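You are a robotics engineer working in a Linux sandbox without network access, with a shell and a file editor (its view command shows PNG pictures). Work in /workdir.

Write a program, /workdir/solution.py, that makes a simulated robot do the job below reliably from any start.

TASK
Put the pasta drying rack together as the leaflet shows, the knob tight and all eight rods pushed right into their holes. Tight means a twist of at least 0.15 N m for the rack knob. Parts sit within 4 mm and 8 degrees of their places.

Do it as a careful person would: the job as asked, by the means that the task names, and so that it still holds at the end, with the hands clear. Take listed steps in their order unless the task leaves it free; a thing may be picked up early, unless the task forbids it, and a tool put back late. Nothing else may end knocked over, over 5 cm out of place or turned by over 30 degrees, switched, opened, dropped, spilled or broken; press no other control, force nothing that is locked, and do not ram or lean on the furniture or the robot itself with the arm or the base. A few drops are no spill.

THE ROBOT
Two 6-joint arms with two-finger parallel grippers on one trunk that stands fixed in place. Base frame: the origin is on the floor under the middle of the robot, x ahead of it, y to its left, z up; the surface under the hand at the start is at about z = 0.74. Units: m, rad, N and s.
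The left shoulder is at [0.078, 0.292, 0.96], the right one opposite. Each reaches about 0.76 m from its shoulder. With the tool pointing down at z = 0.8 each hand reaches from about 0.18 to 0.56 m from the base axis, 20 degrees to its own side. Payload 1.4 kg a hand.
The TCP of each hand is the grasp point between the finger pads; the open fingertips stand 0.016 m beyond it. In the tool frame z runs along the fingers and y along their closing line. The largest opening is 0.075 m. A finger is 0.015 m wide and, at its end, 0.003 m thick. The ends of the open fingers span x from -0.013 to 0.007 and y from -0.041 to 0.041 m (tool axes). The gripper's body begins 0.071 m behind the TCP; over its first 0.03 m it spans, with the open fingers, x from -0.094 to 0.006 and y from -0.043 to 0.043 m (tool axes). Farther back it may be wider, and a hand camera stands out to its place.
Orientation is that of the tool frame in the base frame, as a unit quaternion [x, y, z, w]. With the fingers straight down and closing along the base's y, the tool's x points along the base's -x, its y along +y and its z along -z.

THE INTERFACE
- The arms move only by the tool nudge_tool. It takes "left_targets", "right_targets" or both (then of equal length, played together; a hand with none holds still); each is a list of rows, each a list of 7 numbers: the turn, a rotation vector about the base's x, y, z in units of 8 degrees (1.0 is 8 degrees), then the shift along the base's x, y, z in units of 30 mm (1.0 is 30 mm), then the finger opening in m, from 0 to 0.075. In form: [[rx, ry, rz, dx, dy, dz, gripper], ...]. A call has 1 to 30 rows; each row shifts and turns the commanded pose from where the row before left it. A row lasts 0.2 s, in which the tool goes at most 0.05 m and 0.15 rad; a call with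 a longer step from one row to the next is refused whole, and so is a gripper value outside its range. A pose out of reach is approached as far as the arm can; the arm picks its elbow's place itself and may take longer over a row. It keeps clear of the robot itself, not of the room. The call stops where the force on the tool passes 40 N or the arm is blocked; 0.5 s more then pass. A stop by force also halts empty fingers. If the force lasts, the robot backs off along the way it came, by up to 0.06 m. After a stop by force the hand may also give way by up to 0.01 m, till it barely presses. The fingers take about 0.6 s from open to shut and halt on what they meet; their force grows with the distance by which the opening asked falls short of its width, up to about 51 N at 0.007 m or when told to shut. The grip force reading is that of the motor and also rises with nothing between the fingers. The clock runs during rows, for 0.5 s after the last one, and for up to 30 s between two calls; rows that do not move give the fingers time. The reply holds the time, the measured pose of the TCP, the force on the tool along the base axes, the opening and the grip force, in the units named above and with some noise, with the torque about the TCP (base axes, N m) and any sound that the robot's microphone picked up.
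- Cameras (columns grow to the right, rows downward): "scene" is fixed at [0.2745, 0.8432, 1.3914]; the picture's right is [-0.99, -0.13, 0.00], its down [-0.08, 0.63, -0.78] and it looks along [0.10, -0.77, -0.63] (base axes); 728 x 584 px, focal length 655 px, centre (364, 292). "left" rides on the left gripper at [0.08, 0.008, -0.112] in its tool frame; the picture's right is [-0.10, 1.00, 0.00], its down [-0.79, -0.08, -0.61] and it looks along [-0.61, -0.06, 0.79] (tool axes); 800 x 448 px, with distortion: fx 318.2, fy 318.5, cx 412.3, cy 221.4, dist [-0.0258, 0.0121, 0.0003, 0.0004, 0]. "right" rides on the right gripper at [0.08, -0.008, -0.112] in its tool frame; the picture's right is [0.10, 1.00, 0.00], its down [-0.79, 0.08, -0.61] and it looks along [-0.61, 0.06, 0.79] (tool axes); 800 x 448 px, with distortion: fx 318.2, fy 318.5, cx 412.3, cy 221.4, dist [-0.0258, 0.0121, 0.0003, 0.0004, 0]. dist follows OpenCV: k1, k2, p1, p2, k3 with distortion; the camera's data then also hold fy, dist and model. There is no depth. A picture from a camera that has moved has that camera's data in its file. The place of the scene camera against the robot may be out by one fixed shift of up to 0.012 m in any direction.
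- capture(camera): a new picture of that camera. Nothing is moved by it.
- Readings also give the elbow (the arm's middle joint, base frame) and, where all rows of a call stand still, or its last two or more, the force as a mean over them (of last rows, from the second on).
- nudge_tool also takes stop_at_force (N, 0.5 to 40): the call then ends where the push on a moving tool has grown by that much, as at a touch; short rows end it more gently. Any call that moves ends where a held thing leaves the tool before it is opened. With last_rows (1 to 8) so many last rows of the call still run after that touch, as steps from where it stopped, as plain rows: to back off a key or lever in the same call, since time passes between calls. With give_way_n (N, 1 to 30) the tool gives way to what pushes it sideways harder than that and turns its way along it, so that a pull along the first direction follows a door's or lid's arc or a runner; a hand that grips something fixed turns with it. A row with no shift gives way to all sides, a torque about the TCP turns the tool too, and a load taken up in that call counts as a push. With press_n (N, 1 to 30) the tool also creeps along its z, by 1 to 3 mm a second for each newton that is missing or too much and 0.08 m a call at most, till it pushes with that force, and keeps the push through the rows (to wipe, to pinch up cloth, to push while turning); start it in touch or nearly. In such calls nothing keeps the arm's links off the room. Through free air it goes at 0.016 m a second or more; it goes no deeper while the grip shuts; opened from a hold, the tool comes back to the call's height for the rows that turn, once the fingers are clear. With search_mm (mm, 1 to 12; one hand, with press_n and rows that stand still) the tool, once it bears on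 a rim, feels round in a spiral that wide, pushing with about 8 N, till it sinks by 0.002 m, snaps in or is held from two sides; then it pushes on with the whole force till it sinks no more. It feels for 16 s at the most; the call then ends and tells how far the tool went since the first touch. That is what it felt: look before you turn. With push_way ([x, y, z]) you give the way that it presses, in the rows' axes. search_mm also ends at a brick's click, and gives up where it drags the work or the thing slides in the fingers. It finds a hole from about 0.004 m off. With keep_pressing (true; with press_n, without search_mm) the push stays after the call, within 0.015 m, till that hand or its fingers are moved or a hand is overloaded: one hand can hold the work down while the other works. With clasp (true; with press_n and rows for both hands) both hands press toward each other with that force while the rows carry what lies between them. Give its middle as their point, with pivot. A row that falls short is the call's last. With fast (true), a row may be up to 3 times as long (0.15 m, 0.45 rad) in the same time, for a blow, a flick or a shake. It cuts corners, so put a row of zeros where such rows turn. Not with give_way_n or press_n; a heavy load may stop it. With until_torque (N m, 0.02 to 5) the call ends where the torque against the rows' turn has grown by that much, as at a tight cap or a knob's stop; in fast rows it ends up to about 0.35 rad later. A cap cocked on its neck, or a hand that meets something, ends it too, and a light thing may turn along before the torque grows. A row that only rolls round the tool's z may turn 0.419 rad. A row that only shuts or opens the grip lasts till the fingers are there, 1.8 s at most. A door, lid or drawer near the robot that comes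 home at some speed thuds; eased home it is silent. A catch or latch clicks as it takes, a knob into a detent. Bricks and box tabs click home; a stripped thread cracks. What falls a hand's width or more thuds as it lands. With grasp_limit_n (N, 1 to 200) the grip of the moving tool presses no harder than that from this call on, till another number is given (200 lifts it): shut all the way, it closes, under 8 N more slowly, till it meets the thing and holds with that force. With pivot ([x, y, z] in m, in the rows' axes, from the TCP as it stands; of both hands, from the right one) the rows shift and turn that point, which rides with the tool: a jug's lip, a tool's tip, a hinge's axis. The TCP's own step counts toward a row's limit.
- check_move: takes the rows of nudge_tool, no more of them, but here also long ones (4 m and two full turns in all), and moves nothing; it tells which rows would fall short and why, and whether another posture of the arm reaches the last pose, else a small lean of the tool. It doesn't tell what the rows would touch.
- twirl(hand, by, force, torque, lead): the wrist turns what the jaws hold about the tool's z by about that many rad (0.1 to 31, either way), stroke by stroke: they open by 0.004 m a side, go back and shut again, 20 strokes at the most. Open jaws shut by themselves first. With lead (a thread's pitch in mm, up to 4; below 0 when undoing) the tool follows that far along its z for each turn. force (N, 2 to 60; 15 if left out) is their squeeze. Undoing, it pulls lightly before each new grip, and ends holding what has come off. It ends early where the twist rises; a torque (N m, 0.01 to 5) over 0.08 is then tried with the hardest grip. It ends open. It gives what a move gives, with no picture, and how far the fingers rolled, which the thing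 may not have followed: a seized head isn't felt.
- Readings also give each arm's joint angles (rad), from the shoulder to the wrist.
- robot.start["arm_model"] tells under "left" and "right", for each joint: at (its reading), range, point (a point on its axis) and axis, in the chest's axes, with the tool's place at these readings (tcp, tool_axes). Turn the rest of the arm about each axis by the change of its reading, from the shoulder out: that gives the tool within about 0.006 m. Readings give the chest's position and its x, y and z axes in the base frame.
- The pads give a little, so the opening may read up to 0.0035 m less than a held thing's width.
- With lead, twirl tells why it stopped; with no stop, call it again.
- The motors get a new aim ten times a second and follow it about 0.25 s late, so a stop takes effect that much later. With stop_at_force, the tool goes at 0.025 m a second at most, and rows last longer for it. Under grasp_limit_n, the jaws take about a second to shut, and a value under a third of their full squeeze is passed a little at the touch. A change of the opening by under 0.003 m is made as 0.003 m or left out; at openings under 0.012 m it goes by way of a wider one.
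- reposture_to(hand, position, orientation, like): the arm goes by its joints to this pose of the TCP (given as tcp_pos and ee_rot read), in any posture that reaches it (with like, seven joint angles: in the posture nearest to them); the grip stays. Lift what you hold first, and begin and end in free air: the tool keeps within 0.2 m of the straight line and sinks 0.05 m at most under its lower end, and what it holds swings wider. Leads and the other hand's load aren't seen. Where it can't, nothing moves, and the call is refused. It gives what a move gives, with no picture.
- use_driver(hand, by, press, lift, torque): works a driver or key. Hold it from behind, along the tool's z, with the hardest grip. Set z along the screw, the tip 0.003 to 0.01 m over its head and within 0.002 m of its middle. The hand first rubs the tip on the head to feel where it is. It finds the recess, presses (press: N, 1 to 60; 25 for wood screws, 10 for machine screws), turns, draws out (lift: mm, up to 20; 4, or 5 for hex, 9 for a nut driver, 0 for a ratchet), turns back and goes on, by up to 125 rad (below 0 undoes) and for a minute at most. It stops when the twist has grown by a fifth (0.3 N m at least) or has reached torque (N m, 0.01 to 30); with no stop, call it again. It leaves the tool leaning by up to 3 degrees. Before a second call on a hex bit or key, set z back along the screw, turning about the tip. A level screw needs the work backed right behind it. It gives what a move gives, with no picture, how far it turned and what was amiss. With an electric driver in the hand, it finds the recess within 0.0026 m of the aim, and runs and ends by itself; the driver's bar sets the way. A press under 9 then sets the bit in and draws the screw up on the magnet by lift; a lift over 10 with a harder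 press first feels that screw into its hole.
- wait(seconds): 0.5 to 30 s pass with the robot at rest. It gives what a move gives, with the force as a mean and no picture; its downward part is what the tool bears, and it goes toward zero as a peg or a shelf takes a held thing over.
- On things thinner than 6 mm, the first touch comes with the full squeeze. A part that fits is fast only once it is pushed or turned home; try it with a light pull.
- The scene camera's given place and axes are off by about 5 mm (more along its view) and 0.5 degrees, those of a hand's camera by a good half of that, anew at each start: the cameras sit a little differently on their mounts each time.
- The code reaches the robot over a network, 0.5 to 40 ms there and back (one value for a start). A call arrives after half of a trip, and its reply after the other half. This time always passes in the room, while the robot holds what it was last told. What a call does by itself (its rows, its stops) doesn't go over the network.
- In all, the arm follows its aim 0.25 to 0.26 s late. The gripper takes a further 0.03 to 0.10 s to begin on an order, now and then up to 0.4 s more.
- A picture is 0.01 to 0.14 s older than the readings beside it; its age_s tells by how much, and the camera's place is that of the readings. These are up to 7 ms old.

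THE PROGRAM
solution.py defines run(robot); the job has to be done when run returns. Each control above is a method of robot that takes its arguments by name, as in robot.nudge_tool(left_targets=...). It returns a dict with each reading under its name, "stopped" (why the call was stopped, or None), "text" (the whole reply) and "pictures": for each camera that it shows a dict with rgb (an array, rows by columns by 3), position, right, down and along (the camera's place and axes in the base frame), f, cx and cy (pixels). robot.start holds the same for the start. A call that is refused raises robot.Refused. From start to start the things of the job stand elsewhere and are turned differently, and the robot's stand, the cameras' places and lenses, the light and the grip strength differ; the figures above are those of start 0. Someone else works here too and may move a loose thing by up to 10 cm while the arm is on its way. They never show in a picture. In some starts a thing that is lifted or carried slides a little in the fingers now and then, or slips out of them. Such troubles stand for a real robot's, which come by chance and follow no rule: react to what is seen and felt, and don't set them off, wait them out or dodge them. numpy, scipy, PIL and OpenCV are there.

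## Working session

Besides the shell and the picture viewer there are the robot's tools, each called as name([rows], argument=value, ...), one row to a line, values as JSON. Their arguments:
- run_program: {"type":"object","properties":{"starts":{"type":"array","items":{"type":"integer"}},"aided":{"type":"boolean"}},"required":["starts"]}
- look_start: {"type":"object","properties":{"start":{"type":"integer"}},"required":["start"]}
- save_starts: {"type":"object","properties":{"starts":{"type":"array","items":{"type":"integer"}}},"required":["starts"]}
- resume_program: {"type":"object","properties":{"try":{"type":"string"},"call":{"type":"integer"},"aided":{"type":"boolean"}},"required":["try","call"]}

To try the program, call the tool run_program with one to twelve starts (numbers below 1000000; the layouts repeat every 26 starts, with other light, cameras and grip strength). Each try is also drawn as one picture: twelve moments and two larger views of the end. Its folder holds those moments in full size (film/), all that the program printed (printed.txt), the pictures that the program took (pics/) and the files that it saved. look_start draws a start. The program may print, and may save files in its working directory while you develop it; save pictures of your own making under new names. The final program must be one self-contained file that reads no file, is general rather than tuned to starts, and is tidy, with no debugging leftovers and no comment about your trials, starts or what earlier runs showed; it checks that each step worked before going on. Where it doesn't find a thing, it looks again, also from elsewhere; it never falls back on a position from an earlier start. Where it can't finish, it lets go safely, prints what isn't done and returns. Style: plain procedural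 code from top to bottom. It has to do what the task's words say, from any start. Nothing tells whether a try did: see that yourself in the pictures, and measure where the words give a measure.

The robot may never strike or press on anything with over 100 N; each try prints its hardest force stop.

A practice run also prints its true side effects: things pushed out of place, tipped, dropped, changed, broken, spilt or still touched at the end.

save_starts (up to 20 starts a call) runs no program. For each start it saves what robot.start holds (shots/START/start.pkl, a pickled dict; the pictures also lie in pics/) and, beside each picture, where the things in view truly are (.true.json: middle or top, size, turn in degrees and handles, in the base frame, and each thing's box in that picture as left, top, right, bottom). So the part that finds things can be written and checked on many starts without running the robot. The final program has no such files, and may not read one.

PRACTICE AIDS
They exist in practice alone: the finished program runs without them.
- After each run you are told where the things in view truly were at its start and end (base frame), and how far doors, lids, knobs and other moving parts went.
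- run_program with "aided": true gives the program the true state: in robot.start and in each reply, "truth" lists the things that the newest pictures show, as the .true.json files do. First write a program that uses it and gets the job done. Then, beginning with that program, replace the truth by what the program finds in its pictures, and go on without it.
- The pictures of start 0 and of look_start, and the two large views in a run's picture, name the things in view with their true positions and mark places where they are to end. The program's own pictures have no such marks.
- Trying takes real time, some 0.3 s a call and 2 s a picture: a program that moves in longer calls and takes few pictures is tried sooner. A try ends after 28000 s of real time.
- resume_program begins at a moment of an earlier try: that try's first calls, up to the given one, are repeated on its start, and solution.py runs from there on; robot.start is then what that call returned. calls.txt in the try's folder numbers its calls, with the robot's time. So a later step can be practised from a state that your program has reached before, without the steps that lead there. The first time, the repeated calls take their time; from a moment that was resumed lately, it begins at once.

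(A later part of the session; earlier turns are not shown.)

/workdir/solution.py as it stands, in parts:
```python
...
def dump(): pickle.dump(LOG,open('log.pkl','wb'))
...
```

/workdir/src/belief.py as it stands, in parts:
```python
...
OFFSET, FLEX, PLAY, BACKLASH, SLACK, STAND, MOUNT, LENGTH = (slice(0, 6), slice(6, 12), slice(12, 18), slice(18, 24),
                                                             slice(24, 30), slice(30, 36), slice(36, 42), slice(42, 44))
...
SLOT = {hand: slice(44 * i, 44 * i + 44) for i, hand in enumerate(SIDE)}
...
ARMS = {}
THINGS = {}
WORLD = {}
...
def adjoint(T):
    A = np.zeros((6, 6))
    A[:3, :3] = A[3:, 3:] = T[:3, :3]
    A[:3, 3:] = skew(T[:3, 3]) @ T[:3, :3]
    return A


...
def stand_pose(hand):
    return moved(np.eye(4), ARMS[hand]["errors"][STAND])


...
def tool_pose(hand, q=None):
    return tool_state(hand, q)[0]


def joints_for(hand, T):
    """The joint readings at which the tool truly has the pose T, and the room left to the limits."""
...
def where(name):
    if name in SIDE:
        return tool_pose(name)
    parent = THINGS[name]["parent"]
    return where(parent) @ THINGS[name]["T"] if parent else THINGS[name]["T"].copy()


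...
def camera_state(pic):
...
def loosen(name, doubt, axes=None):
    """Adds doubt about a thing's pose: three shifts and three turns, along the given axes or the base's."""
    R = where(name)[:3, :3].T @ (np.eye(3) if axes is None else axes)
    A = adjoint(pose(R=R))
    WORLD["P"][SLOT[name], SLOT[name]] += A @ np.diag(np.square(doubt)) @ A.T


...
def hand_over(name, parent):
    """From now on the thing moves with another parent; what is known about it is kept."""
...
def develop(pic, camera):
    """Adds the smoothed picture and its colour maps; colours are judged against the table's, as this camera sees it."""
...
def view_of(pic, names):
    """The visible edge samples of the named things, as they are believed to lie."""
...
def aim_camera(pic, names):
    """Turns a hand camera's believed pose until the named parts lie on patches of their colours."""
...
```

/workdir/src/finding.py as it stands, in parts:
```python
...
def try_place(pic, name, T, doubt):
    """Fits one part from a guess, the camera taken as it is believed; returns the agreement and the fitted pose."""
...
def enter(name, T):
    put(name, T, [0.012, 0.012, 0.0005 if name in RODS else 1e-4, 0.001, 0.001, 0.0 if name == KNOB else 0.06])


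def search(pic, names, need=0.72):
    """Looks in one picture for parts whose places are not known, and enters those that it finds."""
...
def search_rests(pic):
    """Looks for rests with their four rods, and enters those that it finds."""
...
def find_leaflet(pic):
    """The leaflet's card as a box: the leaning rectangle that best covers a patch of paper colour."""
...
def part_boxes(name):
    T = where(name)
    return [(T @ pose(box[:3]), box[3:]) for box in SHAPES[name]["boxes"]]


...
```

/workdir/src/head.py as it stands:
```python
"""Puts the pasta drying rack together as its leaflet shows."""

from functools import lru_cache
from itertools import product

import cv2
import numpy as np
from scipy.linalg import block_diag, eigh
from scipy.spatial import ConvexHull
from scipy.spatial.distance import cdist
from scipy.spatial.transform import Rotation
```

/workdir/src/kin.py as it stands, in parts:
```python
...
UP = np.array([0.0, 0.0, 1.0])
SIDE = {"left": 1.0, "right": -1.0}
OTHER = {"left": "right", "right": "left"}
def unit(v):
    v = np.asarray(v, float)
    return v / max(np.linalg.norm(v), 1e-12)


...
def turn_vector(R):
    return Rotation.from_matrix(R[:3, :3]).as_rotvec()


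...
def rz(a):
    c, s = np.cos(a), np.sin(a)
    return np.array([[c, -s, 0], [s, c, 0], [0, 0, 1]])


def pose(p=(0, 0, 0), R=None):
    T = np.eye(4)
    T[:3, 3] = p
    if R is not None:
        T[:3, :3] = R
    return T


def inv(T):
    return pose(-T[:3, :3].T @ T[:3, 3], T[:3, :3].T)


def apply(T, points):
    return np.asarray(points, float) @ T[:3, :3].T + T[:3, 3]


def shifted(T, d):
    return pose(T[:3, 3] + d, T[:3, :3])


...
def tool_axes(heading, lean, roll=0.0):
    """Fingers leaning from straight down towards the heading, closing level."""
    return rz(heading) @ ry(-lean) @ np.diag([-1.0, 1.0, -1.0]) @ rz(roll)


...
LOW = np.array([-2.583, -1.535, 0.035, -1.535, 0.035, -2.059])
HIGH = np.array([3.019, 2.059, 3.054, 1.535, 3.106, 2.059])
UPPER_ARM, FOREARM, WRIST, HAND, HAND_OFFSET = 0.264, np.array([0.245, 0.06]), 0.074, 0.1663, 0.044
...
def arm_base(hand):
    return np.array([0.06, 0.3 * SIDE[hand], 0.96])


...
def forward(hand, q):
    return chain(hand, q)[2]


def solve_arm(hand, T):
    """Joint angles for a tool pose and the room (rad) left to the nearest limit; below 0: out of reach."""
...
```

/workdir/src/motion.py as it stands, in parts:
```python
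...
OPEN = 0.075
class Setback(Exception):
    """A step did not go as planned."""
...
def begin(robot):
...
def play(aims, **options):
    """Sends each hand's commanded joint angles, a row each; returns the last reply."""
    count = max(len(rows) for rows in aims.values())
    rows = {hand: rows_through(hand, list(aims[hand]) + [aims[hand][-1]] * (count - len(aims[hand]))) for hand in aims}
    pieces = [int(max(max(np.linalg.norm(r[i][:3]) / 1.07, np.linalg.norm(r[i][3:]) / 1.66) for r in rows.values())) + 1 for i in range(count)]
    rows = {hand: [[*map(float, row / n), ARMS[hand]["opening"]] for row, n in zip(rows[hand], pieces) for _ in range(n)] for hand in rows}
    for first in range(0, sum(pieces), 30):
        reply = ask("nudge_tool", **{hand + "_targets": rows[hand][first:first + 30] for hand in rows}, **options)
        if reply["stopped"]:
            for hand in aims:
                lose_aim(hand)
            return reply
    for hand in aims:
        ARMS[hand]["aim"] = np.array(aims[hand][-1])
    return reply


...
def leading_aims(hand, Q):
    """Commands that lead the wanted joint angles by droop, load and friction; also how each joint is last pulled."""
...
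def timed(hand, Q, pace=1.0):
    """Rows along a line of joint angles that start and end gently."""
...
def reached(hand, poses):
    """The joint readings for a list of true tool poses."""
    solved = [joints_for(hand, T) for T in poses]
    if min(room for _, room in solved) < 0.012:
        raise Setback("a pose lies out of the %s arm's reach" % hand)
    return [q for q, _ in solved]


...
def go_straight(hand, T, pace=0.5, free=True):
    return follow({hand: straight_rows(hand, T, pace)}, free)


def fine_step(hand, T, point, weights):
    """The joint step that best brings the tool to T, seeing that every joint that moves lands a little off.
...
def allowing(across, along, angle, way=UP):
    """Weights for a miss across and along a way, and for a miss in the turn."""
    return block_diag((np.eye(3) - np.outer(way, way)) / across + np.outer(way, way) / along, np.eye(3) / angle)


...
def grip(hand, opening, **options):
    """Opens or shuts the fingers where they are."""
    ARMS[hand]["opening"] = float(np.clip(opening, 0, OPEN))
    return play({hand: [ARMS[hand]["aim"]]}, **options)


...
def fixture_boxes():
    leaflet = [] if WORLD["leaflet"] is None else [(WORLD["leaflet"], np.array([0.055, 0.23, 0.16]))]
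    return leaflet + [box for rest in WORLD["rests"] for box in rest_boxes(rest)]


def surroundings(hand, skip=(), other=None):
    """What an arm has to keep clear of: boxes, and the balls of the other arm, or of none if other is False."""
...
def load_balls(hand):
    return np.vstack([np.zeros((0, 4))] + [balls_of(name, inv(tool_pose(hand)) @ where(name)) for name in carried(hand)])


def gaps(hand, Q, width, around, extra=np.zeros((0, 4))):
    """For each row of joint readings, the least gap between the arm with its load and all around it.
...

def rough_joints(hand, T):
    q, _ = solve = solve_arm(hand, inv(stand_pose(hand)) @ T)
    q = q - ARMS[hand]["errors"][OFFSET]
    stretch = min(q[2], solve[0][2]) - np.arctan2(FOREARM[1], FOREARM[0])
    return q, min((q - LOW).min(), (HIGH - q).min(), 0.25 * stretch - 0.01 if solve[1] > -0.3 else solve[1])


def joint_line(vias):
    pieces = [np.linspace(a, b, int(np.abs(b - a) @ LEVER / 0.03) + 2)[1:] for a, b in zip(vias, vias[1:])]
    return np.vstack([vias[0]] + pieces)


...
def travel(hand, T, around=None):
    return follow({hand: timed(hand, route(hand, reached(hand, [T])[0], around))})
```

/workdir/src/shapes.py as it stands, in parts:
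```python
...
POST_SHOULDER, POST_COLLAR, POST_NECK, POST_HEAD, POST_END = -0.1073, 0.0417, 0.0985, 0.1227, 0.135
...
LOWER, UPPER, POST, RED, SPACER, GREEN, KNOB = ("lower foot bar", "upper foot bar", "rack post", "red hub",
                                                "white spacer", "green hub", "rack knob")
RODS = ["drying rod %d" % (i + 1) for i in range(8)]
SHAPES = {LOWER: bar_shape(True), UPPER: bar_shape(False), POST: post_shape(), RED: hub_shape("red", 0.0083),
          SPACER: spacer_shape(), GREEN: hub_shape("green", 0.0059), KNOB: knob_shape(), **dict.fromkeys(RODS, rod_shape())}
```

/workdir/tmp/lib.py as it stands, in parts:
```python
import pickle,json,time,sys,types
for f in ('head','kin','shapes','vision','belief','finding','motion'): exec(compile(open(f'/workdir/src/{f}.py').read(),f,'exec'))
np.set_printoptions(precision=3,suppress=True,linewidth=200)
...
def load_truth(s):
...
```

View /workdir/tmp/a.png

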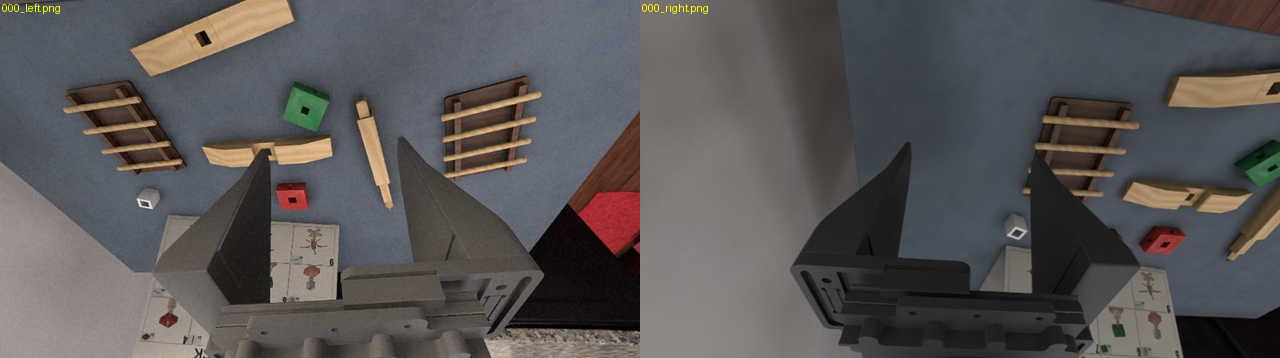

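```bash
cd /workdir && cat > src/looking.py <<'EOF'


# ---------------------------------------------------------------- looking

OVERVIEWS = [(0.29, 0.22, 1.02, -8, 0), (0.40, 0.24, 0.98, -45, 12), (0.36, 0.30, 0.96, 22, 6), (0.44, 0.14, 0.99, -25, 22),
             (0.30, 0.12, 0.98, -50, -8), (0.34, 0.40, 1.0, -15, -5)]


def picture(camera):
    return develop(WORLD["robot"].capture(camera=camera)["pictures"][camera], camera)


def known():
    return [name for name in SHAPES if name in THINGS]


def missing():
    return [name for name in SHAPES if name not in THINGS]


def overview_pose(hand, index):
    x, y, z, heading, lean = OVERVIEWS[index % len(OVERVIEWS)]
    return pose([x, y * SIDE[hand], z], tool_axes(np.radians(heading) * SIDE[hand], np.radians(lean)))


def search_missing(pic):
    """Enters the parts that are not known yet and that this picture shows."""
    before = known()
    search(pic, [name for name in missing() if name not in RODS])
    if len(WORLD["rests"]) < 2:
        search_rests(pic)
    else:
        for rod in [name for name in missing() if name in RODS]:
            search(pic, [rod], 0.8)
    if len(known()) > len(before):
        measure(pic, [name for name in known() if name not in before])


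def tell_bars_apart(pic):
    """From straight above the two bars look alike; a slanting view shows which has its notch upward."""
    if LOWER in THINGS and UPPER in THINGS:
        places, poses = {name: THINGS.pop(name) for name in (LOWER, UPPER)}, {}
        for name, other in ((LOWER, UPPER), (UPPER, LOWER)):
            scores = [try_place(pic, bar, places[name]["T"], [0.002, 0.002, 0.001, 0.005, 0.005, 0.01])[0] for bar in (name, other)]
            WORLD["bars as believed"] += (scores[0] - scores[1]) * (max(scores) > 0.7)
            poses[other] = places[name]["T"]
        THINGS.update(places)
        if WORLD["bars as believed"] < 0:
            WORLD["bars as believed"] *= -1
            for name, T in poses.items():
                enter(name, T)


def survey():
    """Finds all parts, and learns how the arms and cameras truly stand."""
    WORLD["bars as believed"] = 0.0
    pic = develop(WORLD["robot"].start["pictures"]["scene"], "scene")
    leaflets = [find_leaflet(pic)]
    WORLD["leaflet"] = leaflets[0][1]
    search_missing(pic)
    for index in range(len(OVERVIEWS)):
        for hand in SIDE:
            if index > 2:
                travel(OTHER[hand], overview_pose(OTHER[hand], 0))
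            travel(hand, overview_pose(hand, index))
            pic = picture(hand)
            aim_camera(pic, known())
            scores = measure(pic, known())
            if sum(score > 0.75 for score in scores.values()) >= 2:
                search_missing(pic)
                tell_bars_apart(pic)
        pic = picture("scene")
        measure(pic, known())
        search_missing(pic)
        if index < 2:
            leaflets.append(find_leaflet(pic))
            WORLD["leaflet"] = max(leaflets, key=lambda found: found[0])[1]
        if index >= 1 and not missing():
            break
    corners = [apply(T, np.array(list(product((-1, 1), repeat=3))) * half)[:, :2]
               for T, half in [box for name in known() for box in part_boxes(name)] + fixture_boxes()]
    WORLD["table"] = ConvexHull(np.vstack(corners)).equations


def look(camera, names, others=3):
    """Measures the named things in a new picture, with a few near them that steady the camera's pose."""
    pic = picture(camera)
    eye = camera_state(pic)[0][:3, 3]
    rest = sorted(view_of(pic, [name for name in known() if name not in names]), key=lambda name: np.linalg.norm(where(name)[:3, 3] - eye))
    scores = measure(pic, list(names) + rest[:others])
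    return pic, {name: scores.get(name, 0.0) for name in names}


def viewing_pose(hand, point, heading, lean, distance, angle):
    """The tool's pose from which its camera sees a point at a distance, so many degrees off the fingers' direction."""
    R = tool_axes(heading, np.radians(lean))
    sight = np.array([-np.sin(np.radians(angle)), 0, np.cos(np.radians(angle))])
    return pose(point - R @ (ARMS[hand]["mount"][:3, 3] + distance * sight), R)


def seen_from(hand, q, names, point):
    """How much of the named things' edges near a point the hand's camera would see from these joint readings."""
    now, ARMS[hand]["q"] = ARMS[hand]["q"], q
    views = view_of(dict(WORLD["robot"].start["pictures"][hand], camera=hand), names)
    ARMS[hand]["q"] = now
    return [views[name]["weight"] @ np.exp(-np.linalg.norm(apply(where(name), views[name]["X"]) - point, axis=1) / 0.08)
            if name in views else 0.0 for name in names]


def watch(hand, names, point, tilts=(25, 40, 55), coming=None, avoid=None):
    """Takes a hand to where its camera has a good view of the named things near a point.

    The other arm may yet go to the joint readings in coming; avoid is the place of a view that has been had."""
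    towards = np.arctan2(*(point - arm_base(hand))[1::-1])
    around = surroundings(hand, other=[ARMS[OTHER[hand]]["q"]] + list([] if coming is None else coming))
    options = []
    for swing, lean, distance in product((0, 25, -25, 50, -50, 75, -75), tilts, (0.2, 0.24, 0.3, 0.38)):
        T = viewing_pose(hand, point, towards + np.radians(swing), lean, distance, 17)
        q, room = rough_joints(hand, T)
        if room > 0.08:
            eye = apply(T, ARMS[hand]["mount"][:3, 3])
            repeat = 0.0 if avoid is None else 1.5 * abs(unit(eye - point) @ unit(avoid - point))
            options.append((4 * distance + repeat + 0.25 * np.abs(q - ARMS[hand]["q"]).max(), T, q))
    options = [o for o, gap in zip(options, gaps(hand, [o[2] for o in options], OPEN, around)) if gap > 0.02] if options else []
    options = [(cost - np.log(np.add(seen_from(hand, q, names, point), 1)).sum(), T) for cost, T, q in sorted(options, key=lambda o: o[0])[:25]]
    if not options:
        raise Setback("the %s hand finds no place to look from" % hand)
    travel(hand, min(options, key=lambda o: o[0])[1])
EOF
cat > src/handling.py <<'EOF'


# ---------------------------------------------------------------- taking hold of parts

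WIDTH = {LOWER: 0.04, UPPER: 0.04, POST: 0.026, RED: 0.0586, GREEN: 0.0586, SPACER: 0.028, KNOB: 0.031, **dict.fromkeys(RODS, 0.01)}
SEAT = {UPPER: (LOWER, pose(R=rz(np.pi / 2))), POST: (UPPER, pose([0, 0, 0.014 - POST_SHOULDER])),
        RED: (POST, pose([0, 0, POST_COLLAR + 0.012])), SPACER: (POST, pose([0, 0, POST_COLLAR + 0.041])),
        GREEN: (POST, pose([0, 0, POST_COLLAR + 0.07], rz(np.pi / 4))), KNOB: (POST, pose([0, 0, POST_COLLAR + 0.098]))}
STROKE = {UPPER: 0.014, POST: 0.0277, RED: 0.0933, SPACER: 0.0693, GREEN: 0.0353, KNOB: 0.0113}


def symmetries(name):
    count = {LOWER: 2, UPPER: 2, KNOB: 18}.get(name, 4)
    return [pose(R=rz(2 * np.pi * k / count)) for k in range(count)]


def backed(T, distance):
    return shifted(T, -distance * T[:3, 2])


def grasps(name):
    """The tool's poses in a part's frame at which the part can be held, each with a cost."""
    if name in (LOWER, UPPER):
        spots, leans, best = [((x, 0, 0.0), 0.0 if abs(x) < 0.05 else 1.0) for x in (-0.042, 0.042, -0.065)], range(-14, 57, 7), 21
    elif name == POST:
        spots, leans, best = [((0, 0, z), abs(z - 0.005) * 10) for z in (-0.03, -0.012, 0.005, 0.022)], range(62, 112, 6), 82
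    else:
        spots, leans, best = [((0, 0, 0.003 * (name == KNOB)), 0.0)], range(-8, 61, 4), 44
    return [(backed(pose(spot, tool_axes(0, np.radians(lean))), back), cost + ((lean - best) / 30) ** 2 + 60 * back)
            for (spot, cost), lean, back in product(spots, leans, (0.0, 0.004, 0.008, 0.013))]


def approach_opening(name):
    return min(OPEN, WIDTH[name] + 0.02)


def picking_line(T):
    return [T, backed(T, 0.025), backed(T, 0.055), shifted(T, 0.035 * UP)]


def placing_line(T, stroke):
    return [T, backed(T, 0.025), backed(T, 0.05), shifted(T, 0.5 * stroke * UP), shifted(T, (stroke + 0.018) * UP)]


def reach_cost(hand, line):
    """A cost for how near to its limits a line of poses takes the arm, and the joint readings; None if out of reach."""
    Q, least = [], 1.0
    for T in line:
        q, room = rough_joints(hand, T)
        if room < 0.04:
            return None
        Q.append(q)
        least = min(least, room)
    return 0.006 / least ** 2 + 0.3 * (Q[0][4] - np.pi / 2) ** 2, Q


def gap_cost(gap):
    return np.inf if gap < 0.0015 else 300 * max(0.005 - gap, 0)


def holds_at(hand, name, poses, stroke=None, choices=None):
    """The ways to hold a part that lies at one of the poses, or to lower it there by a stroke: (cost, index of the grasp, pose).

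    Only the few best are given for each grasp."""
    around = surroundings(hand, skip=[name], other=False)
    found = []
    for index, (G, _) in enumerate(grasps(name)):
        if choices is None or index in choices:
            options = []
            for T in poses:
                if (T @ G)[2, 2] < 0.4:
                    reach = reach_cost(hand, picking_line(T @ G) if stroke is None else placing_line(T @ G, stroke))
                    options += [(*reach, T)] if reach else []
            for cost, Q, T in sorted(options, key=lambda o: o[0])[:3]:
                own = [(T @ pose(box[:3]), box[3:]) for box in SHAPES[name]["boxes"]]
                cost += gap_cost(gaps(hand, Q, approach_opening(name), (around[0] + own,) + around[1:]).min())
                if np.isfinite(cost):
                    found.append((cost, index, T))
    return found


def plan_transfer(name, goals, stroke, hands=tuple(SIDE)):
    """The best way to take a part from where it lies to one of the goals: hand, grasp, the part's turn onto itself, goal."""
    plans, options = [], grasps(name)
    for hand in hands:
        picks = holds_at(hand, name, [where(name) @ S for S in symmetries(name)])
        places = holds_at(hand, name, goals, stroke, {index for _, index, _ in picks})
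        for (cost, index, T), (more, same, goal) in product(picks, places):
            if index == same:
                swing = np.linalg.norm(turn_vector(goal[:3, :3] @ T[:3, :3].T))
                plans.append((cost + more + options[index][1] + 0.1 * swing, hand, options[index][0], inv(where(name)) @ T, goal))
    return min(plans, key=lambda plan: plan[0]) if plans else None


def relabel(name, S):
    """Turns a part's frame by one of its symmetries."""
    A, P = adjoint(inv(S)), WORLD["P"]
    THINGS[name]["T"] = THINGS[name]["T"] @ S
    P[SLOT[name], :] = A @ P[SLOT[name], :]
    P[:, SLOT[name]] = P[:, SLOT[name]] @ A.T


def stand_back(hand):
    T = overview_pose(hand, 0)
    if np.linalg.norm(tool_pose(hand)[:3, 3] - T[:3, 3]) > 0.03:
        travel(hand, T)


def pick(hand, name, G):
    """Takes a part by the grasp G and lifts it a little."""
    ARMS[hand]["opening"] = OPEN
    travel(hand, backed(where(name) @ G, 0.055))
    if look(hand, [name])[1][name] < 0.62:
        raise Setback("the %s is not where it was" % name)
    T = where(name) @ G
    ARMS[hand]["opening"] = approach_opening(name)
    go_straight(hand, backed(T, 0.02))
    go_straight(hand, T, 0.25)
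    settle({hand: (T, np.zeros(3), allowing(0.0015, 0.0015, 0.02))}, 2)
    grip(hand, 0.0)
    if abs(ARMS[hand]["width"] - WIDTH[name] + 0.001) > 0.004:
        raise Setback("the fingers have missed the %s" % name)
    hand_over(name, hand)
    loosen(name, [0.001, 0.002, 0.001, 0.02, 0.02, 0.03], tool_pose(hand)[:3, :3])
    go_straight(hand, shifted(tool_pose(hand), 0.035 * UP), 0.4)


def let_go(hand, name, parent=None):
    grip(hand, approach_opening(name))
    hand_over(name, parent)
    go_straight(hand, backed(tool_pose(hand), 0.05))
EOF
cat > src/dev.py <<'EOF'


# ================================================================ development only
import pickle, time, os, sys, json
np.set_printoptions(precision=2, suppress=True, linewidth=200)
DEV = {"calls": 0, "t": 0.0, "pics": 0, "log": None, "t0": time.time()}
SHORT = {LOWER: "LO", UPPER: "UP", POST: "PO", RED: "RE", SPACER: "SP", GREEN: "GR", KNOB: "KN", **{r: "r%d" % (i + 1) for i, r in enumerate(RODS)}}


def log(*a):
    if DEV["log"] is None:
        DEV["log"] = open("log.txt", "w")
    print("[%d %.0fs|%.0f]" % (DEV["calls"], DEV["t"], time.time() - DEV["t0"]), *a, file=DEV["log"], flush=True)


def show(T):
    return "%s %s" % ((T[:3, 3] * 1e3).round(1), np.degrees(turn_vector(T)).round(1))


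class Counted:
    def __init__(self, robot):
        self.robot, self.start, self.Refused = robot, robot.start, robot.Refused

    def __getattr__(self, name):
        def call(**kw):
            reply = getattr(self.robot, name)(**kw)
            DEV["calls"] += 1
            DEV["t"] = reply.get("t", DEV["t"])
            DEV["reply"] = reply
            if "truth" in reply:
                DEV["truth"] = reply["truth"]
            if reply.get("stopped"):
                log("STOPPED", name, reply["stopped"])
            extra = [l for l in reply["text"].split("\n") if not l.startswith(("t:", "left_", "right_", "chest", "left joints", "right joints"))]
            if extra and name != "capture":
                log("TEXT", name, " | ".join(extra)[:400])
            return reply
        return call


def overlay(pic, names, tag):
    im = cv2.resize(pic["rgb"], None, fx=2, fy=2, interpolation=cv2.INTER_CUBIC)
    for S in view_of(pic, names).values():
        for u, v in S["uv"]:
            cv2.circle(im, (int(round((u * 2 + .5) * 4)), int(round((v * 2 + .5) * 4))), 4, (0, 255, 255), -1, cv2.LINE_AA, 2)
    os.makedirs("ov", exist_ok=True)
    cv2.imwrite("ov/%03d_%s%s.jpg" % (DEV["calls"], pic["camera"], tag), im[..., ::-1], [cv2.IMWRITE_JPEG_QUALITY, 88])


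def checkpoint(tag=""):
    os.makedirs("ck", exist_ok=True)
    start = {"pictures": {c: {k: (v if k != "rgb" else np.zeros(v.shape[:2] + (0,))) for k, v in p.items()} for c, p in WORLD["robot"].start["pictures"].items()}}
    pickle.dump((ARMS, THINGS, {k: v for k, v in WORLD.items() if k != "robot"}, start), open("ck/%03d%s.pkl" % (DEV["calls"], tag), "wb"))


def resume(robot, path):
    arms, things, world, start = pickle.load(open(path, "rb"))
    ARMS.update(arms); THINGS.clear(); THINGS.update(things); WORLD.update(world)
    WORLD["robot"] = robot
    robot.start = start
    DEV["calls"] = int(os.path.basename(path).split("_")[0].split(".")[0])


_measure = measure
def measure(pic, names, need=0.62):
    checkpoint("_m")
    before = {n: inv(camera_state(pic)[0]) @ where(n) for n in names}
    t0 = time.time()
    scores = _measure(pic, names, need)
    C = inv(camera_state(pic)[0])
    log("measure", pic["camera"], "%.1fs" % (time.time() - t0), " ".join("%s %.2f/%.1f" % (SHORT[n], s, 1e3 * np.linalg.norm((C @ where(n) - before[n])[:3, 3])) for n, s in scores.items()))
    overlay(pic, known(), "")
    return scores


_settle = settle
def settle(aims, tries=4):
    n = DEV["calls"]
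    first = [round(fine_step(h, *a)[0], 1) for h, a in aims.items()]
    miss = _settle(aims, tries)
    log("settle", list(aims), first, "-> %.1f in %d" % (miss, DEV["calls"] - n), *[((apply(a[0], a[1]) - apply(tool_pose(h), a[1])) * 1e3).round(1) for h, a in aims.items()])
    return miss


_route = route
def route(hand, goal, around=None, margin=0.03):
    t0 = time.time()
    Q = _route(hand, goal, around, margin)
    log("route", hand, "to", (forward(hand, goal)[:3, 3] * 1e3).round(), "%.1fs" % (time.time() - t0), len(Q), "gap %.0f" % (1e3 * gaps(hand, Q, ARMS[hand]["width"], around or surroundings(hand), load_balls(hand)).min()))
    return Q
EOF
cat > src/x1.py <<'EOF'

def report():
    for n in known(): log(SHORT[n], show(where(n)))
    for h in SIDE: log(h, 'off', ARMS[h]['errors'][OFFSET]*1e3, 'stand', ARMS[h]['errors'][STAND]*1e3, 'mount', ARMS[h]['errors'][MOUNT]*1e3, 'lag', ARMS[h]['lag'].T.round(4).ravel()*1e3)

def carry_to(hand,name,goal):
    travel(hand, goal @ inv(THINGS[name]['T']))

def run(robot):
    robot=Counted(robot)
    begin(robot)
    survey(); report(); checkpoint()
    # move green hub out of the way, then lower bar
    for name,goal in ((GREEN,pose([0.30,-0.38,0.752],rz(-.3))),(LOWER,pose([0.415,0.03,0.754],rz(np.radians(45))))):
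        t0=time.time(); plan=plan_transfer(name,[goal@S for S in symmetries(name)],0.02); log('plan',time.time()-t0,plan and (plan[0],plan[1],show(plan[2])))
        _,hand,G,S,goal=plan
        relabel(name,S); stand_back(OTHER[hand]); pick(hand,name,G)
        look(hand,[name]); log('in hand',show(THINGS[name]['T']@G))
        carry_to(hand,name,shifted(goal,0.035*UP))
        go_straight(hand,shifted(goal,-0.001*UP)@inv(THINGS[name]['T']),0.25,False); log('put',show(inv(goal)@where(name)))
        let_go(hand,name); loosen(name,[.002,.002,.002,.02,.02,.02]); look(hand,[name]); log('lies',show(inv(goal)@where(name))); checkpoint()
    report()
EOF
cat > build.sh <<'EOF'
#!/bin/bash
# build.sh [extra src files...]
cd /workdir/src; F="head.py kin.py shapes.py vision.py belief.py finding.py motion.py looking.py handling.py"
for f in "$@"; do F="$F $f.py"; done
cat $F > ../solution.py; python3 -m py_compile ../solution.py && wc -l ../solution.py
EOF
chmod +x build.sh; ./build.sh dev x1
sed -i "s/'finding','motion')/'finding','motion','looking','handling')/" tmp/lib.py
cat > tmp/p1.py <<'EOF'
exec(open('/workdir/tmp/lib.py').read())
st,TR=load_truth(0)
for h in SIDE:
    for i in range(6): print(h,i,joints_for(h,overview_pose(h,i)))
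for name,goal in ((GREEN,pose([0.30,-0.38,0.752],rz(-.3))),(LOWER,pose([0.415,0.03,0.754],rz(np.radians(45))))):
    t0=time.time(); plan=plan_transfer(name,[goal@S for S in symmetries(name)],0.02); print(time.time()-t0,plan and plan[:3])
    THINGS[name]['T']=goal
    t0=time.time(); Q=route(plan[1],joints_for(plan[1],backed(goal@inv(plan[3])@plan[3]@plan[2],.055))[0]); print(time.time()-t0,len(Q),len(timed(plan[1],Q)))
EOF
OMP_NUM_THREADS=1 python3 tmp/p1.py
```

```text
1673 ../solution.py
left 0 (array([0.305, 0.065, 1.599, 1.477, 1.571, 0.165]), np.float64(0.057695159866653745))
left 1 (array([ 0.188,  0.258,  1.516,  1.194,  1.454, -0.587]), np.float64(0.3409977373739286))
left 2 (array([-0.03 ,  0.174,  1.702,  1.167,  1.607,  0.352]), np.float64(0.3677019307573388))
left 3 (array([ 0.396,  0.355,  1.369,  1.033,  1.556, -0.037]), np.float64(0.501629172012011))
left 4 (array([ 0.685,  0.402,  1.373,  1.503,  1.597, -0.186]), np.float64(0.0317875796107463))
left 5 (array([-0.247,  0.314,  1.4  ,  1.504,  1.613, -0.507]), np.float64(0.030821542462447615))
right 0 (array([0.305, 0.065, 1.599, 1.477, 1.571, 0.165]), np.float64(0.057695159866653745))
right 1 (array([ 0.188,  0.258,  1.516,  1.194,  1.454, -0.587]), np.float64(0.3409977373739286))
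right 2 (array([-0.03 ,  0.174,  1.702,  1.167,  1.607,  0.352]), np.float64(0.3677019307573388))
right 3 (array([ 0.396,  0.355,  1.369,  1.033,  1.556, -0.037]), np.float64(0.501629172012011))
right 4 (array([ 0.685,  0.402,  1.373,  1.503,  1.597, -0.186]), np.float64(0.0317875796107463))
right 5 (array([-0.247,  0.314,  1.4  ,  1.504,  1.613, -0.507]), np.float64(0.030821542462447615))
0.5230765342712402 (np.float64(1.4399735416563095), 'right', array([[-0.883,  0.   ,  0.469, -0.006],
       [ 0.   ,  1.   ,  0.   ,  0.   ],
       [-0.469,  0.   , -0.883,  0.011],
       [ 0.   ,  0.   ,  0.   ,  1.   ]]))
0.008095026016235352 37 7
0.573004961013794 (np.float64(0.7297820745245663), 'right', array([[-0.934,  0.   ,  0.358, -0.045],
       [ 0.   ,  1.   ,  0.   ,  0.   ],
       [-0.358,  0.   , -0.934,  0.007],
       [ 0.   ,  0.   ,  0.   ,  1.   ]]))
0.009079694747924805 41 13
```

```bash
cd /workdir && python3 - <<'EOF'
p='src/looking.py'; s=open(p).read()
a=s.index('OVERVIEWS ='); b=s.index('def picture(')
s=s[:a]+'''OVERVIEWS = [(0.30, 0.23, 1.0, -8, 4), (0.40, 0.24, 0.98, -45, 12), (0.36, 0.30, 0.96, 22, 6), (0.44, 0.14, 0.99, -25, 22),
             (0.29, 0.15, 0.95, -55, -4), (0.33, 0.40, 0.96, -15, -2)]


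'''+s[b:]
open(p,'w').write(s)
p='src/motion.py'; s=open(p).read()
a=s.index('def rough_joints'); b=s.index('def joint_line')
s=s[:a]+'''def rough_joints(hand, T):
    """As joints_for, but quick, and with room kept for the true angles as well as for the readings."""
    true, room = solve_arm(hand, inv(stand_pose(hand)) @ T)
    q = true - ARMS[hand]["errors"][OFFSET]
    bend = min(q[2], true[2]) - np.arctan2(FOREARM[1], FOREARM[0])
    return q, min((np.minimum(q, true) - LOW).min(), (HIGH - np.maximum(q, true)).min(), 0.25 * bend - 0.01 if room > 0 else room)


'''+s[b:]
open(p,'w').write(s)
EOF
./build.sh dev x1; OMP_NUM_THREADS=1 python3 tmp/p1.py | head -6
```

```text
1674 ../solution.py
left 0 (array([0.267, 0.02 , 1.716, 1.336, 1.58 , 0.127]), np.float64(0.1988572913974085))
left 1 (array([ 0.188,  0.258,  1.516,  1.194,  1.454, -0.587]), np.float64(0.3409977373739286))
left 2 (array([-0.03 ,  0.174,  1.702,  1.167,  1.607,  0.352]), np.float64(0.3677019307573388))
left 3 (array([ 0.396,  0.355,  1.369,  1.033,  1.556, -0.037]), np.float64(0.501629172012011))
left 4 (array([ 0.641,  0.234,  1.697,  1.277,  1.593, -0.318]), np.float64(0.2578536444947843))
left 5 (array([-0.267,  0.231,  1.653,  1.288,  1.588, -0.529]), np.float64(0.2470733876516611))
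```

run_program(starts=[0])

```text
start 0: the program ran to its end; ended at 57 s after 36 calls; force stops 0; side effects: none; picture: runs/006_start0/film.png
truly, at the start (base frame, m): lower foot bar middle [0.451, 0.032, 0.754], turned -89.0 degrees; upper foot bar middle [0.254, -0.001, 0.754], turned 103.0 degrees; rack post middle [0.493, 0.236, 0.753], turned -76.0 degrees; red hub middle [0.571, 0.059, 0.752], turned -180.0 degrees; white spacer middle [0.557, -0.266, 0.757], turned 160.0 degrees; green hub middle [0.369, 0.117, 0.752], turned 152.0 degrees; drying rod middle [0.384, 0.4, 0.759], turned -77.0 degrees; drying rod middle [0.425, 0.41, 0.759], turned -77.0 degrees; drying rod middle [0.466, 0.42, 0.759], turned -77.0 degrees; drying rod middle [0.507, 0.429, 0.759], turned -77.0 degrees; drying rod middle [0.336, -0.217, 0.759], turned -86.0 degrees; drying rod middle [0.378, -0.214, 0.759], turned -86.0 degrees; drying rod middle [0.421, -0.211, 0.759], turned -86.0 degrees; drying rod middle [0.463, -0.209, 0.759], turned -86.0 degrees; rack knob middle [0.573, -0.055, 0.756], turned -94.0 degrees; rod rest middle [0.4, -0.213, 0.75], turned -86.0 degrees
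truly, at the end (base frame, m): lower foot bar middle [0.406, 0.027, 0.754], turned -135.0 degrees; upper foot bar middle [0.254, -0.001, 0.754], turned 103.0 degrees; rack post middle [0.493, 0.236, 0.753], turned -76.0 degrees; red hub middle [0.571, 0.059, 0.752], turned -180.0 degrees; white spacer middle [0.557, -0.266, 0.757], turned 160.0 degrees; green hub middle [0.3, -0.389, 0.752], turned 163.0 degrees; drying rod middle [0.384, 0.4, 0.759], turned -77.0 degrees; drying rod middle [0.425, 0.41, 0.759], turned -77.0 degrees; drying rod middle [0.466, 0.42, 0.759], turned -77.0 degrees; drying rod middle [0.507, 0.429, 0.759], turned -77.0 degrees; drying rod middle [0.336, -0.217, 0.759], turned -86.0 degrees; drying rod middle [0.378, -0.214, 0.759], turned -86.0 degrees; drying rod middle [0.421, -0.211, 0.759], turned -86.0 degrees; drying rod middle [0.463, -0.209, 0.759], turned -86.0 degrees; rack knob middle [0.573, -0.055, 0.756], turned -94.0 degrees; rod rest middle [0.4, -0.213, 0.75], turned -86.0 degrees
```

```bash
cd /workdir && cat runs/006_start0/log.txt; ls runs/006_start0/ov
```

```text
[0 0s|7] measure scene 0.5s LO 0.87/16.5 UP 0.93/15.0 PO 0.96/16.1 RE 0.93/18.5 SP 0.98/12.4 GR 0.95/16.3 KN 0.96/20.0 r1 0.91/17.0 r2 0.91/17.3 r3 0.91/17.5 r4 0.94/17.3 r5 0.91/15.1 r6 0.89/15.0 r7 0.91/14.8 r8 0.92/14.6
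[0 0s|7] route left to [ 300.  230. 1000.] 0.0s 11 gap 121
[2 8s|12] measure left 0.6s LO 0.87/4.3 UP 0.98/4.4 PO 0.91/5.4 RE 0.93/4.3 SP 0.98/3.3 GR 0.96/4.8 r1 0.85/3.3 r2 0.93/3.0 r3 0.90/3.2 r4 0.89/3.3 r5 0.80/6.7 r6 0.81/6.6 r7 0.82/6.7 r8 0.81/6.7
[2 8s|13] route right to [ 300. -230. 1000.] 0.0s 19 gap 111
[4 11s|16] measure right 0.8s LO 0.82/5.6 UP 0.89/8.8 PO 0.87/10.3 SP 0.82/5.6 GR 0.98/8.2 KN 0.96/6.1 r1 0.86/2.0 r2 0.86/0.7 r3 0.89/2.0 r4 0.88/3.6 r5 0.75/14.4 r6 0.82/14.1 r7 0.84/13.9 r8 0.81/13.9
[5 11s|18] measure scene 0.2s LO 0.87/1.0 UP 0.94/1.0 PO 0.96/1.0 RE 0.92/1.0 SP 0.98/1.0 GR 0.94/1.0 KN 0.96/0.9 r1 0.82/0.9 r2 0.90/0.9 r5 0.91/1.0 r6 0.89/1.0 r7 0.91/1.0 r8 0.90/1.0
[5 11s|18] route left to [387. 240. 979.] 0.0s 16 gap 119
[7 15s|21] measure left 0.4s LO 0.95/1.7 UP 0.98/1.6 PO 0.96/1.8 RE 0.95/1.8 GR 0.94/1.7 KN 0.96/1.7 r3 0.91/1.7 r4 0.94/1.6 r5 0.78/2.0
[7 15s|22] route right to [ 391. -244.  977.] 0.0s 14 gap 135
[9 18s|25] measure right 0.3s LO 0.97/4.5 UP 0.99/5.6 PO 0.81/5.1 RE 0.91/4.0 SP 0.95/4.0 GR 0.91/5.2 KN 0.96/3.8 r1 0.80/4.4 r2 0.83/4.5 r3 0.92/4.7 r4 0.92/4.9 r8 0.90/6.5
[10 18s|26] measure scene 0.2s LO 0.87/0.4 UP 0.94/0.4 PO 0.95/0.5 RE 0.91/0.4 GR 0.95/0.4 KN 0.96/0.4 r1 0.90/0.4 r3 0.89/0.4 r5 0.91/0.5 r6 0.89/0.5 r7 0.94/0.5 r8 0.90/0.4
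[10 18s|27] LO [463.8  37.4 754. ] [ 0. -0. 91.]
[10 18s|27] UP [267.7   4.3 754. ] [ -0.    0.  102.9]
[10 18s|27] PO [505.3 242.3 753. ] [-10.8  89.5  10.8]
[10 18s|27] RE [584.1  65.1 752. ] [-0.  -0.   0.5]
[10 18s|27] SP [ 570.4 -259.7  757. ] [-0.  -0.  71.6]
[10 18s|27] GR [382.  123.2 752. ] [-0.  -0.  62.1]
[10 18s|27] KN [586.  -49.2 756. ] [-0. -0.  0.]
[10 18s|27] r1 [ 476.7 -202.5  759.1] [-72.1  67.4  72.1]
[10 18s|27] r2 [ 434.7 -205.2  759.1] [-72.1  67.4  72.1]
[10 18s|27] r3 [ 392.  -208.1  759. ] [-72.1  67.4  72.1]
[10 18s|27] r4 [ 350.1 -210.9  759.1] [-72.1  67.4  72.1]
[10 18s|27] r5 [519.7 435.3 759.3] [-78.9  62.5  78.9]
[10 18s|27] r6 [478.8 425.8 759.2] [-79.   62.5  79. ]
[10 18s|27] r7 [437.2 415.8 759.1] [-78.9  62.5  78.9]
[10 18s|27] r8 [396.3 406.2 759. ] [-79.   62.5  79. ]
[10 18s|27] left off [  1.73   7.33  -9.74 -76.4   -8.91  14.99] stand [-1.47  0.3  -0.01 -6.4  -6.1   2.47] mount [-1.14  0.92  0.82 -2.27  1.99  2.72] lag [ 1.6 -1.   4.7  2.2  0.   4.4  5.   9.4  9.   7.9  5.5  6.1]
[10 18s|27] right off [ -8.61   1.6  -10.13  24.86 -30.6  -71.55] stand [ 2.92 -2.15  3.37 -5.13 11.18 -0.55] mount [ 0.02 -1.   -1.52  0.01  4.75  1.78] lag [ 0.3 -2.6  4.  -2.2  2.1  1.3  4.3  8.4  8.8  6.9  4.4  4.4]
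[10 18s|27] plan 0.5972785949707031 (np.float64(1.5338745105366542), 'right', '[-5.3  0.  11.9] [  0. 156.   0.]')
[10 18s|27] route left to [ 289.  231. 1002.] 0.0s 17 gap 121
[11 22s|29] route right to [357. 100. 815.] 0.0s 38 gap 19
[13 25s|33] measure right 0.3s GR 0.97/10.4 UP 0.98/10.2 LO 0.88/10.0 RE 0.93/9.7
[15 28s|35] settle ['right'] [np.float64(0.8)] -> 0.8 in 0 [-0.4  0.3 -0.9]
[17 31s|37] TEXT nudge_tool right hand out of reach, approached as far as the arm can: row 3 (row 3: the arm would meet the other arm; short by 0.004 m and 0.0 rad)
[18 31s|38] measure right 0.1s GR 0.87/1.7 UP 0.97/0.8 LO 0.92/1.0 RE 0.89/1.1
[18 31s|38] in hand [ 0.   0.9 -0.1] [-0.1  0.6 -0.2]
[18 31s|38] route right to [ 293. -395.  791.] 0.2s 81 gap 20
[20 37s|45] put [ 0.4 -0.3  5.6] [ 0.3 -0.1 -0.3]
[23 39s|48] measure right 0.2s GR 0.98/2.9 r4 0.85/11.5 r3 0.79/11.5 r2 0.70/11.4
[23 39s|48] lies [-1.8 -9.3  0.5] [-0.1  0.1 -0.1]
[23 39s|49] plan 0.9656140804290771 (np.float64(0.7109199070019047), 'right', '[-44.9   0.    7.5] [  0. 159.   0.]')
[23 39s|49] route right to [449. -27. 814.] 0.0s 53 gap 32
[25 44s|53] measure right 0.1s LO 0.95/1.6 KN 0.71/1.6 RE 0.96/1.7 UP 0.88/1.7
[28 48s|55] settle ['right'] [np.float64(1.9)] -> 0.6 in 1 [-0.1  0.7  0.4]
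[31 50s|59] measure right 0.3s LO 0.95/1.0 KN 0.57/0.2 RE 0.92/0.1 UP 0.85/0.5
[31 50s|59] in hand [-0.5  0.8  0.2] [ 0.1 -0.5  0.3]
[31 50s|59] route right to [371.   2. 799.] 0.1s 31 gap 31
[33 55s|62] put [ 1.2  1.1 -0.3] [0.2 0.  0.2]
[36 57s|65] measure right 0.2s LO 0.94/1.3 UP 0.98/0.6 r2 0.82/0.4 r1 0.70/0.5
[36 57s|65] lies [1.3 0.9 0.3] [0.1 0.1 0.2]
[36 57s|65] LO [415.3  31.6 754.3] [ 0.1  0.2 45.2]
[36 57s|65] UP [263.8   3.7 754. ] [  0.    0.  102.8]
[36 57s|65] PO [502.1 241.5 753. ] [-10.7  89.5  10.7]
[36 57s|65] RE [580.7  63.8 751.9] [ 0.  -0.   0.3]
[36 57s|65] SP [ 566.3 -261.3  757. ] [-0.  -0.  71.5]
[36 57s|65] GR [ 308.5 -384.2  752.2] [-0.1  0.1 72.8]
[36 57s|65] KN [582.2 -50.4 756. ] [-0.  0.  0.]
[36 57s|65] r1 [ 472.6 -203.8  759.1] [-72.   67.5  72. ]
[36 57s|65] r2 [ 430.6 -206.5  759.1] [-72.   67.5  72. ]
[36 57s|65] r3 [ 387.8 -209.   759.1] [-72.   67.5  72. ]
[36 57s|65] r4 [ 345.8 -211.8  759.1] [-72.   67.5  72. ]
[36 57s|65] r5 [516.9 434.5 759.3] [-78.8  62.6  78.8]
[36 57s|65] r6 [476.  425.1 759.2] [-78.9  62.5  78.9]
[36 57s|65] r7 [434.3 415.2 759.1] [-78.8  62.6  78.8]
[36 57s|65] r8 [393.4 405.7 759. ] [-78.9  62.5  78.9]
[36 57s|65] left off [  3.27   7.28  -8.44 -75.13  -9.43  14.59] stand [-1.88  0.21 -0.39 -6.3  -8.36  2.31] mount [-1.01  0.81  0.77 -2.13  1.86  2.43] lag [-2.3 -0.7 -1.1 -3.2 -0.4 -1.9  3.9  9.4  7.7  6.2  5.4  4.2]
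[36 57s|65] right off [-31.22   6.51   4.92  26.51 -34.12 -72.77] stand [18.34  1.58 -0.15 -2.49 -8.4  19.93] mount [-0.66 -2.15 -5.36  1.13  2.32  1.25] lag [  3.3 -19.4 -13.3  30.9   0.5   0.1   4.   12.7   7.7   6.5   6.1   4.8]
000_scene.jpg
002_left.jpg
004_right.jpg
005_scene.jpg
007_left.jpg
009_right.jpg
010_scene.jpg
013_right.jpg
018_right.jpg
023_right.jpg
025_right.jpg
031_right.jpg
036_right.jpg
```

```bash
cd /workdir
python3 - <<'EOF'
p='/workdir/src/motion.py'; s=open(p).read()
s=s.replace('''        if reply["stopped"]:
            for hand in aims:''','''        if "out of reach" in reply["text"]:
            reply["stopped"] = reply["stopped"] or "an arm fell short"
        if reply["stopped"]:
            for hand in aims:''')
open(p,'w').write(s)
p='/workdir/src/handling.py'; s=open(p).read()
s=s.replace('''    T = overview_pose(hand, 0)
''','''    T = pose([0.3, 0.42 * SIDE[hand], 1.0], tool_axes(0.2 * SIDE[hand], 0.25))
''')
open(p,'w').write(s)
EOF
cat > src/x2.py <<'EOF'

def seat_pose(name, S, height):
    parent, seat = SEAT[name]
    return where(parent) @ pose([0,0,height]) @ seat @ S

def tool_for(name, T):
    return T @ inv(THINGS[name]['T'])

def rel(name,S):
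    D=inv(seat_pose(name,S,0))@where(name)
    return show(D)

def bring(name):
    goals=[seat_pose(name,S,0) for S in symmetries(name)]
    t0=time.time(); plan=plan_transfer(name,goals,STROKE[name]); log('plan',time.time()-t0,plan and (plan[0],plan[1],show(plan[2])))
    _,hand,G,S,goal=plan
    relabel(name,S); S=inv(seat_pose(name,np.eye(4),0))@goal
    stand_back(OTHER[hand]); pick(hand,name,G)
    look(hand,[name]); log('in hand',show(THINGS[name]['T']@G))
    travel(hand,tool_for(name,seat_pose(name,S,STROKE[name]+0.018)))
    return hand,S

def align(hand,name,S,height,tip):
    ref=[SEAT[name][0]]+([LOWER] if name==POST else [])
    def loose():
        loosen(name,[.001,.0002,.001,.003,.01,.003],tool_pose(hand)[:3,:3])
    loose(); look(hand,[name]+ref); log('own',rel(name,S))
    point=apply(where(name),tip)
    coming=[rough_joints(hand,tool_for(name,seat_pose(name,S,0)))[0]]
    watch(OTHER[hand],[name]+ref[:1],point,coming=coming,avoid=camera_state({'camera':hand})[0][:3,3])
    look(OTHER[hand],[name]+ref); log('other',rel(name,S))
    go_straight(hand,tool_for(name,seat_pose(name,S,height)),0.2); log('low',rel(name,S))
    for k in range(2):
        settle({hand:(tool_for(name,seat_pose(name,S,height)),apply(THINGS[name]['T'],tip),allowing(0.0005,0.0015,0.01))}); log('settled',rel(name,S))
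        look(OTHER[hand],[name]+ref); log('other',rel(name,S))
        look(hand,[name]+ref); log('own',rel(name,S))

def descend(hand,name,S,h0,h1,step):
    last=ARMS[hand]['q']; pull=None
    Q=reached(hand,[tool_for(name,seat_pose(name,S,h)) for h in np.arange(h0-step/2,h1-1e-6,-step/2)])
    aims,pull=leading_aims(hand,Q)
    for i in range(0,len(Q)-1,2):
        r=play({hand:aims[i:i+2]}); log('want %.1f'%(1e3*(h0-step*(i/2+1))),rel(name,S),r[hand+'_wrist_force'])

def run(robot):
    robot=Counted(robot)
    resume(robot,'/workdir/runs/006_start0/ck/036.pkl')
    name=UPPER
    hand,S=bring(name)
    align(hand,name,S,STROKE[name]+0.003,np.zeros(3)); checkpoint()
    descend(hand,name,S,STROKE[name]+0.003,-0.012,0.004)
    look(OTHER[hand],[name,LOWER]); log('other',rel(name,S))
    go_straight(hand,tool_pose(hand),free=False)
    let_go(hand,name); loosen(name,[.002,.002,.002,.02,.02,.02]); loosen(LOWER,[.002,.002,0,0,0,.02]); look(hand,[name,LOWER]); log('lies',rel(name,S)); checkpoint()
EOF
./build.sh dev x2
```

```text
1708 ../solution.py
```

resume_program(try="006_start0", call=36)

```text
start 0: the program ran to its end; ended at 96 s after 37 calls; force stops 0; side effects: none; picture: runs/007_start0/film.png
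truly, at the start (base frame, m): lower foot bar middle [0.451, 0.032, 0.754], turned -89.0 degrees; upper foot bar middle [0.254, -0.001, 0.754], turned 103.0 degrees; rack post middle [0.493, 0.236, 0.753], turned -76.0 degrees; red hub middle [0.571, 0.059, 0.752], turned -180.0 degrees; white spacer middle [0.557, -0.266, 0.757], turned 160.0 degrees; green hub middle [0.369, 0.117, 0.752], turned 152.0 degrees; drying rod middle [0.384, 0.4, 0.759], turned -77.0 degrees; drying rod middle [0.425, 0.41, 0.759], turned -77.0 degrees; drying rod middle [0.466, 0.42, 0.759], turned -77.0 degrees; drying rod middle [0.507, 0.429, 0.759], turned -77.0 degrees; drying rod middle [0.336, -0.217, 0.759], turned -86.0 degrees; drying rod middle [0.378, -0.214, 0.759], turned -86.0 degrees; drying rod middle [0.421, -0.211, 0.759], turned -86.0 degrees; drying rod middle [0.463, -0.209, 0.759], turned -86.0 degrees; rack knob middle [0.573, -0.055, 0.756], turned -94.0 degrees; rod rest middle [0.4, -0.213, 0.75], turned -86.0 degrees
truly, at the end (base frame, m): lower foot bar middle [0.406, 0.027, 0.754], turned -135.0 degrees; upper foot bar middle [0.407, 0.027, 0.754], turned 135.0 degrees; rack post middle [0.493, 0.236, 0.753], turned -76.0 degrees; red hub middle [0.571, 0.059, 0.752], turned -180.0 degrees; white spacer middle [0.557, -0.266, 0.757], turned 160.0 degrees; green hub middle [0.3, -0.389, 0.752], turned 163.0 degrees; drying rod middle [0.384, 0.4, 0.759], turned -77.0 degrees; drying rod middle [0.425, 0.41, 0.759], turned -77.0 degrees; drying rod middle [0.466, 0.42, 0.759], turned -77.0 degrees; drying rod middle [0.507, 0.429, 0.759], turned -77.0 degrees; drying rod middle [0.336, -0.217, 0.759], turned -86.0 degrees; drying rod middle [0.463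, -0.209, 0.759], turned -86.0 degrees; rack knob middle [0.573, -0.055, 0.756], turned -94.0 degrees; rod rest middle [0.4, -0.213, 0.75], turned -86.0 degrees; rod rest middle [0.445, 0.415, 0.75], turned -77.0 degrees; leaflet middle [0.751, -0.07, 0.873], turned -98.0 degrees
```

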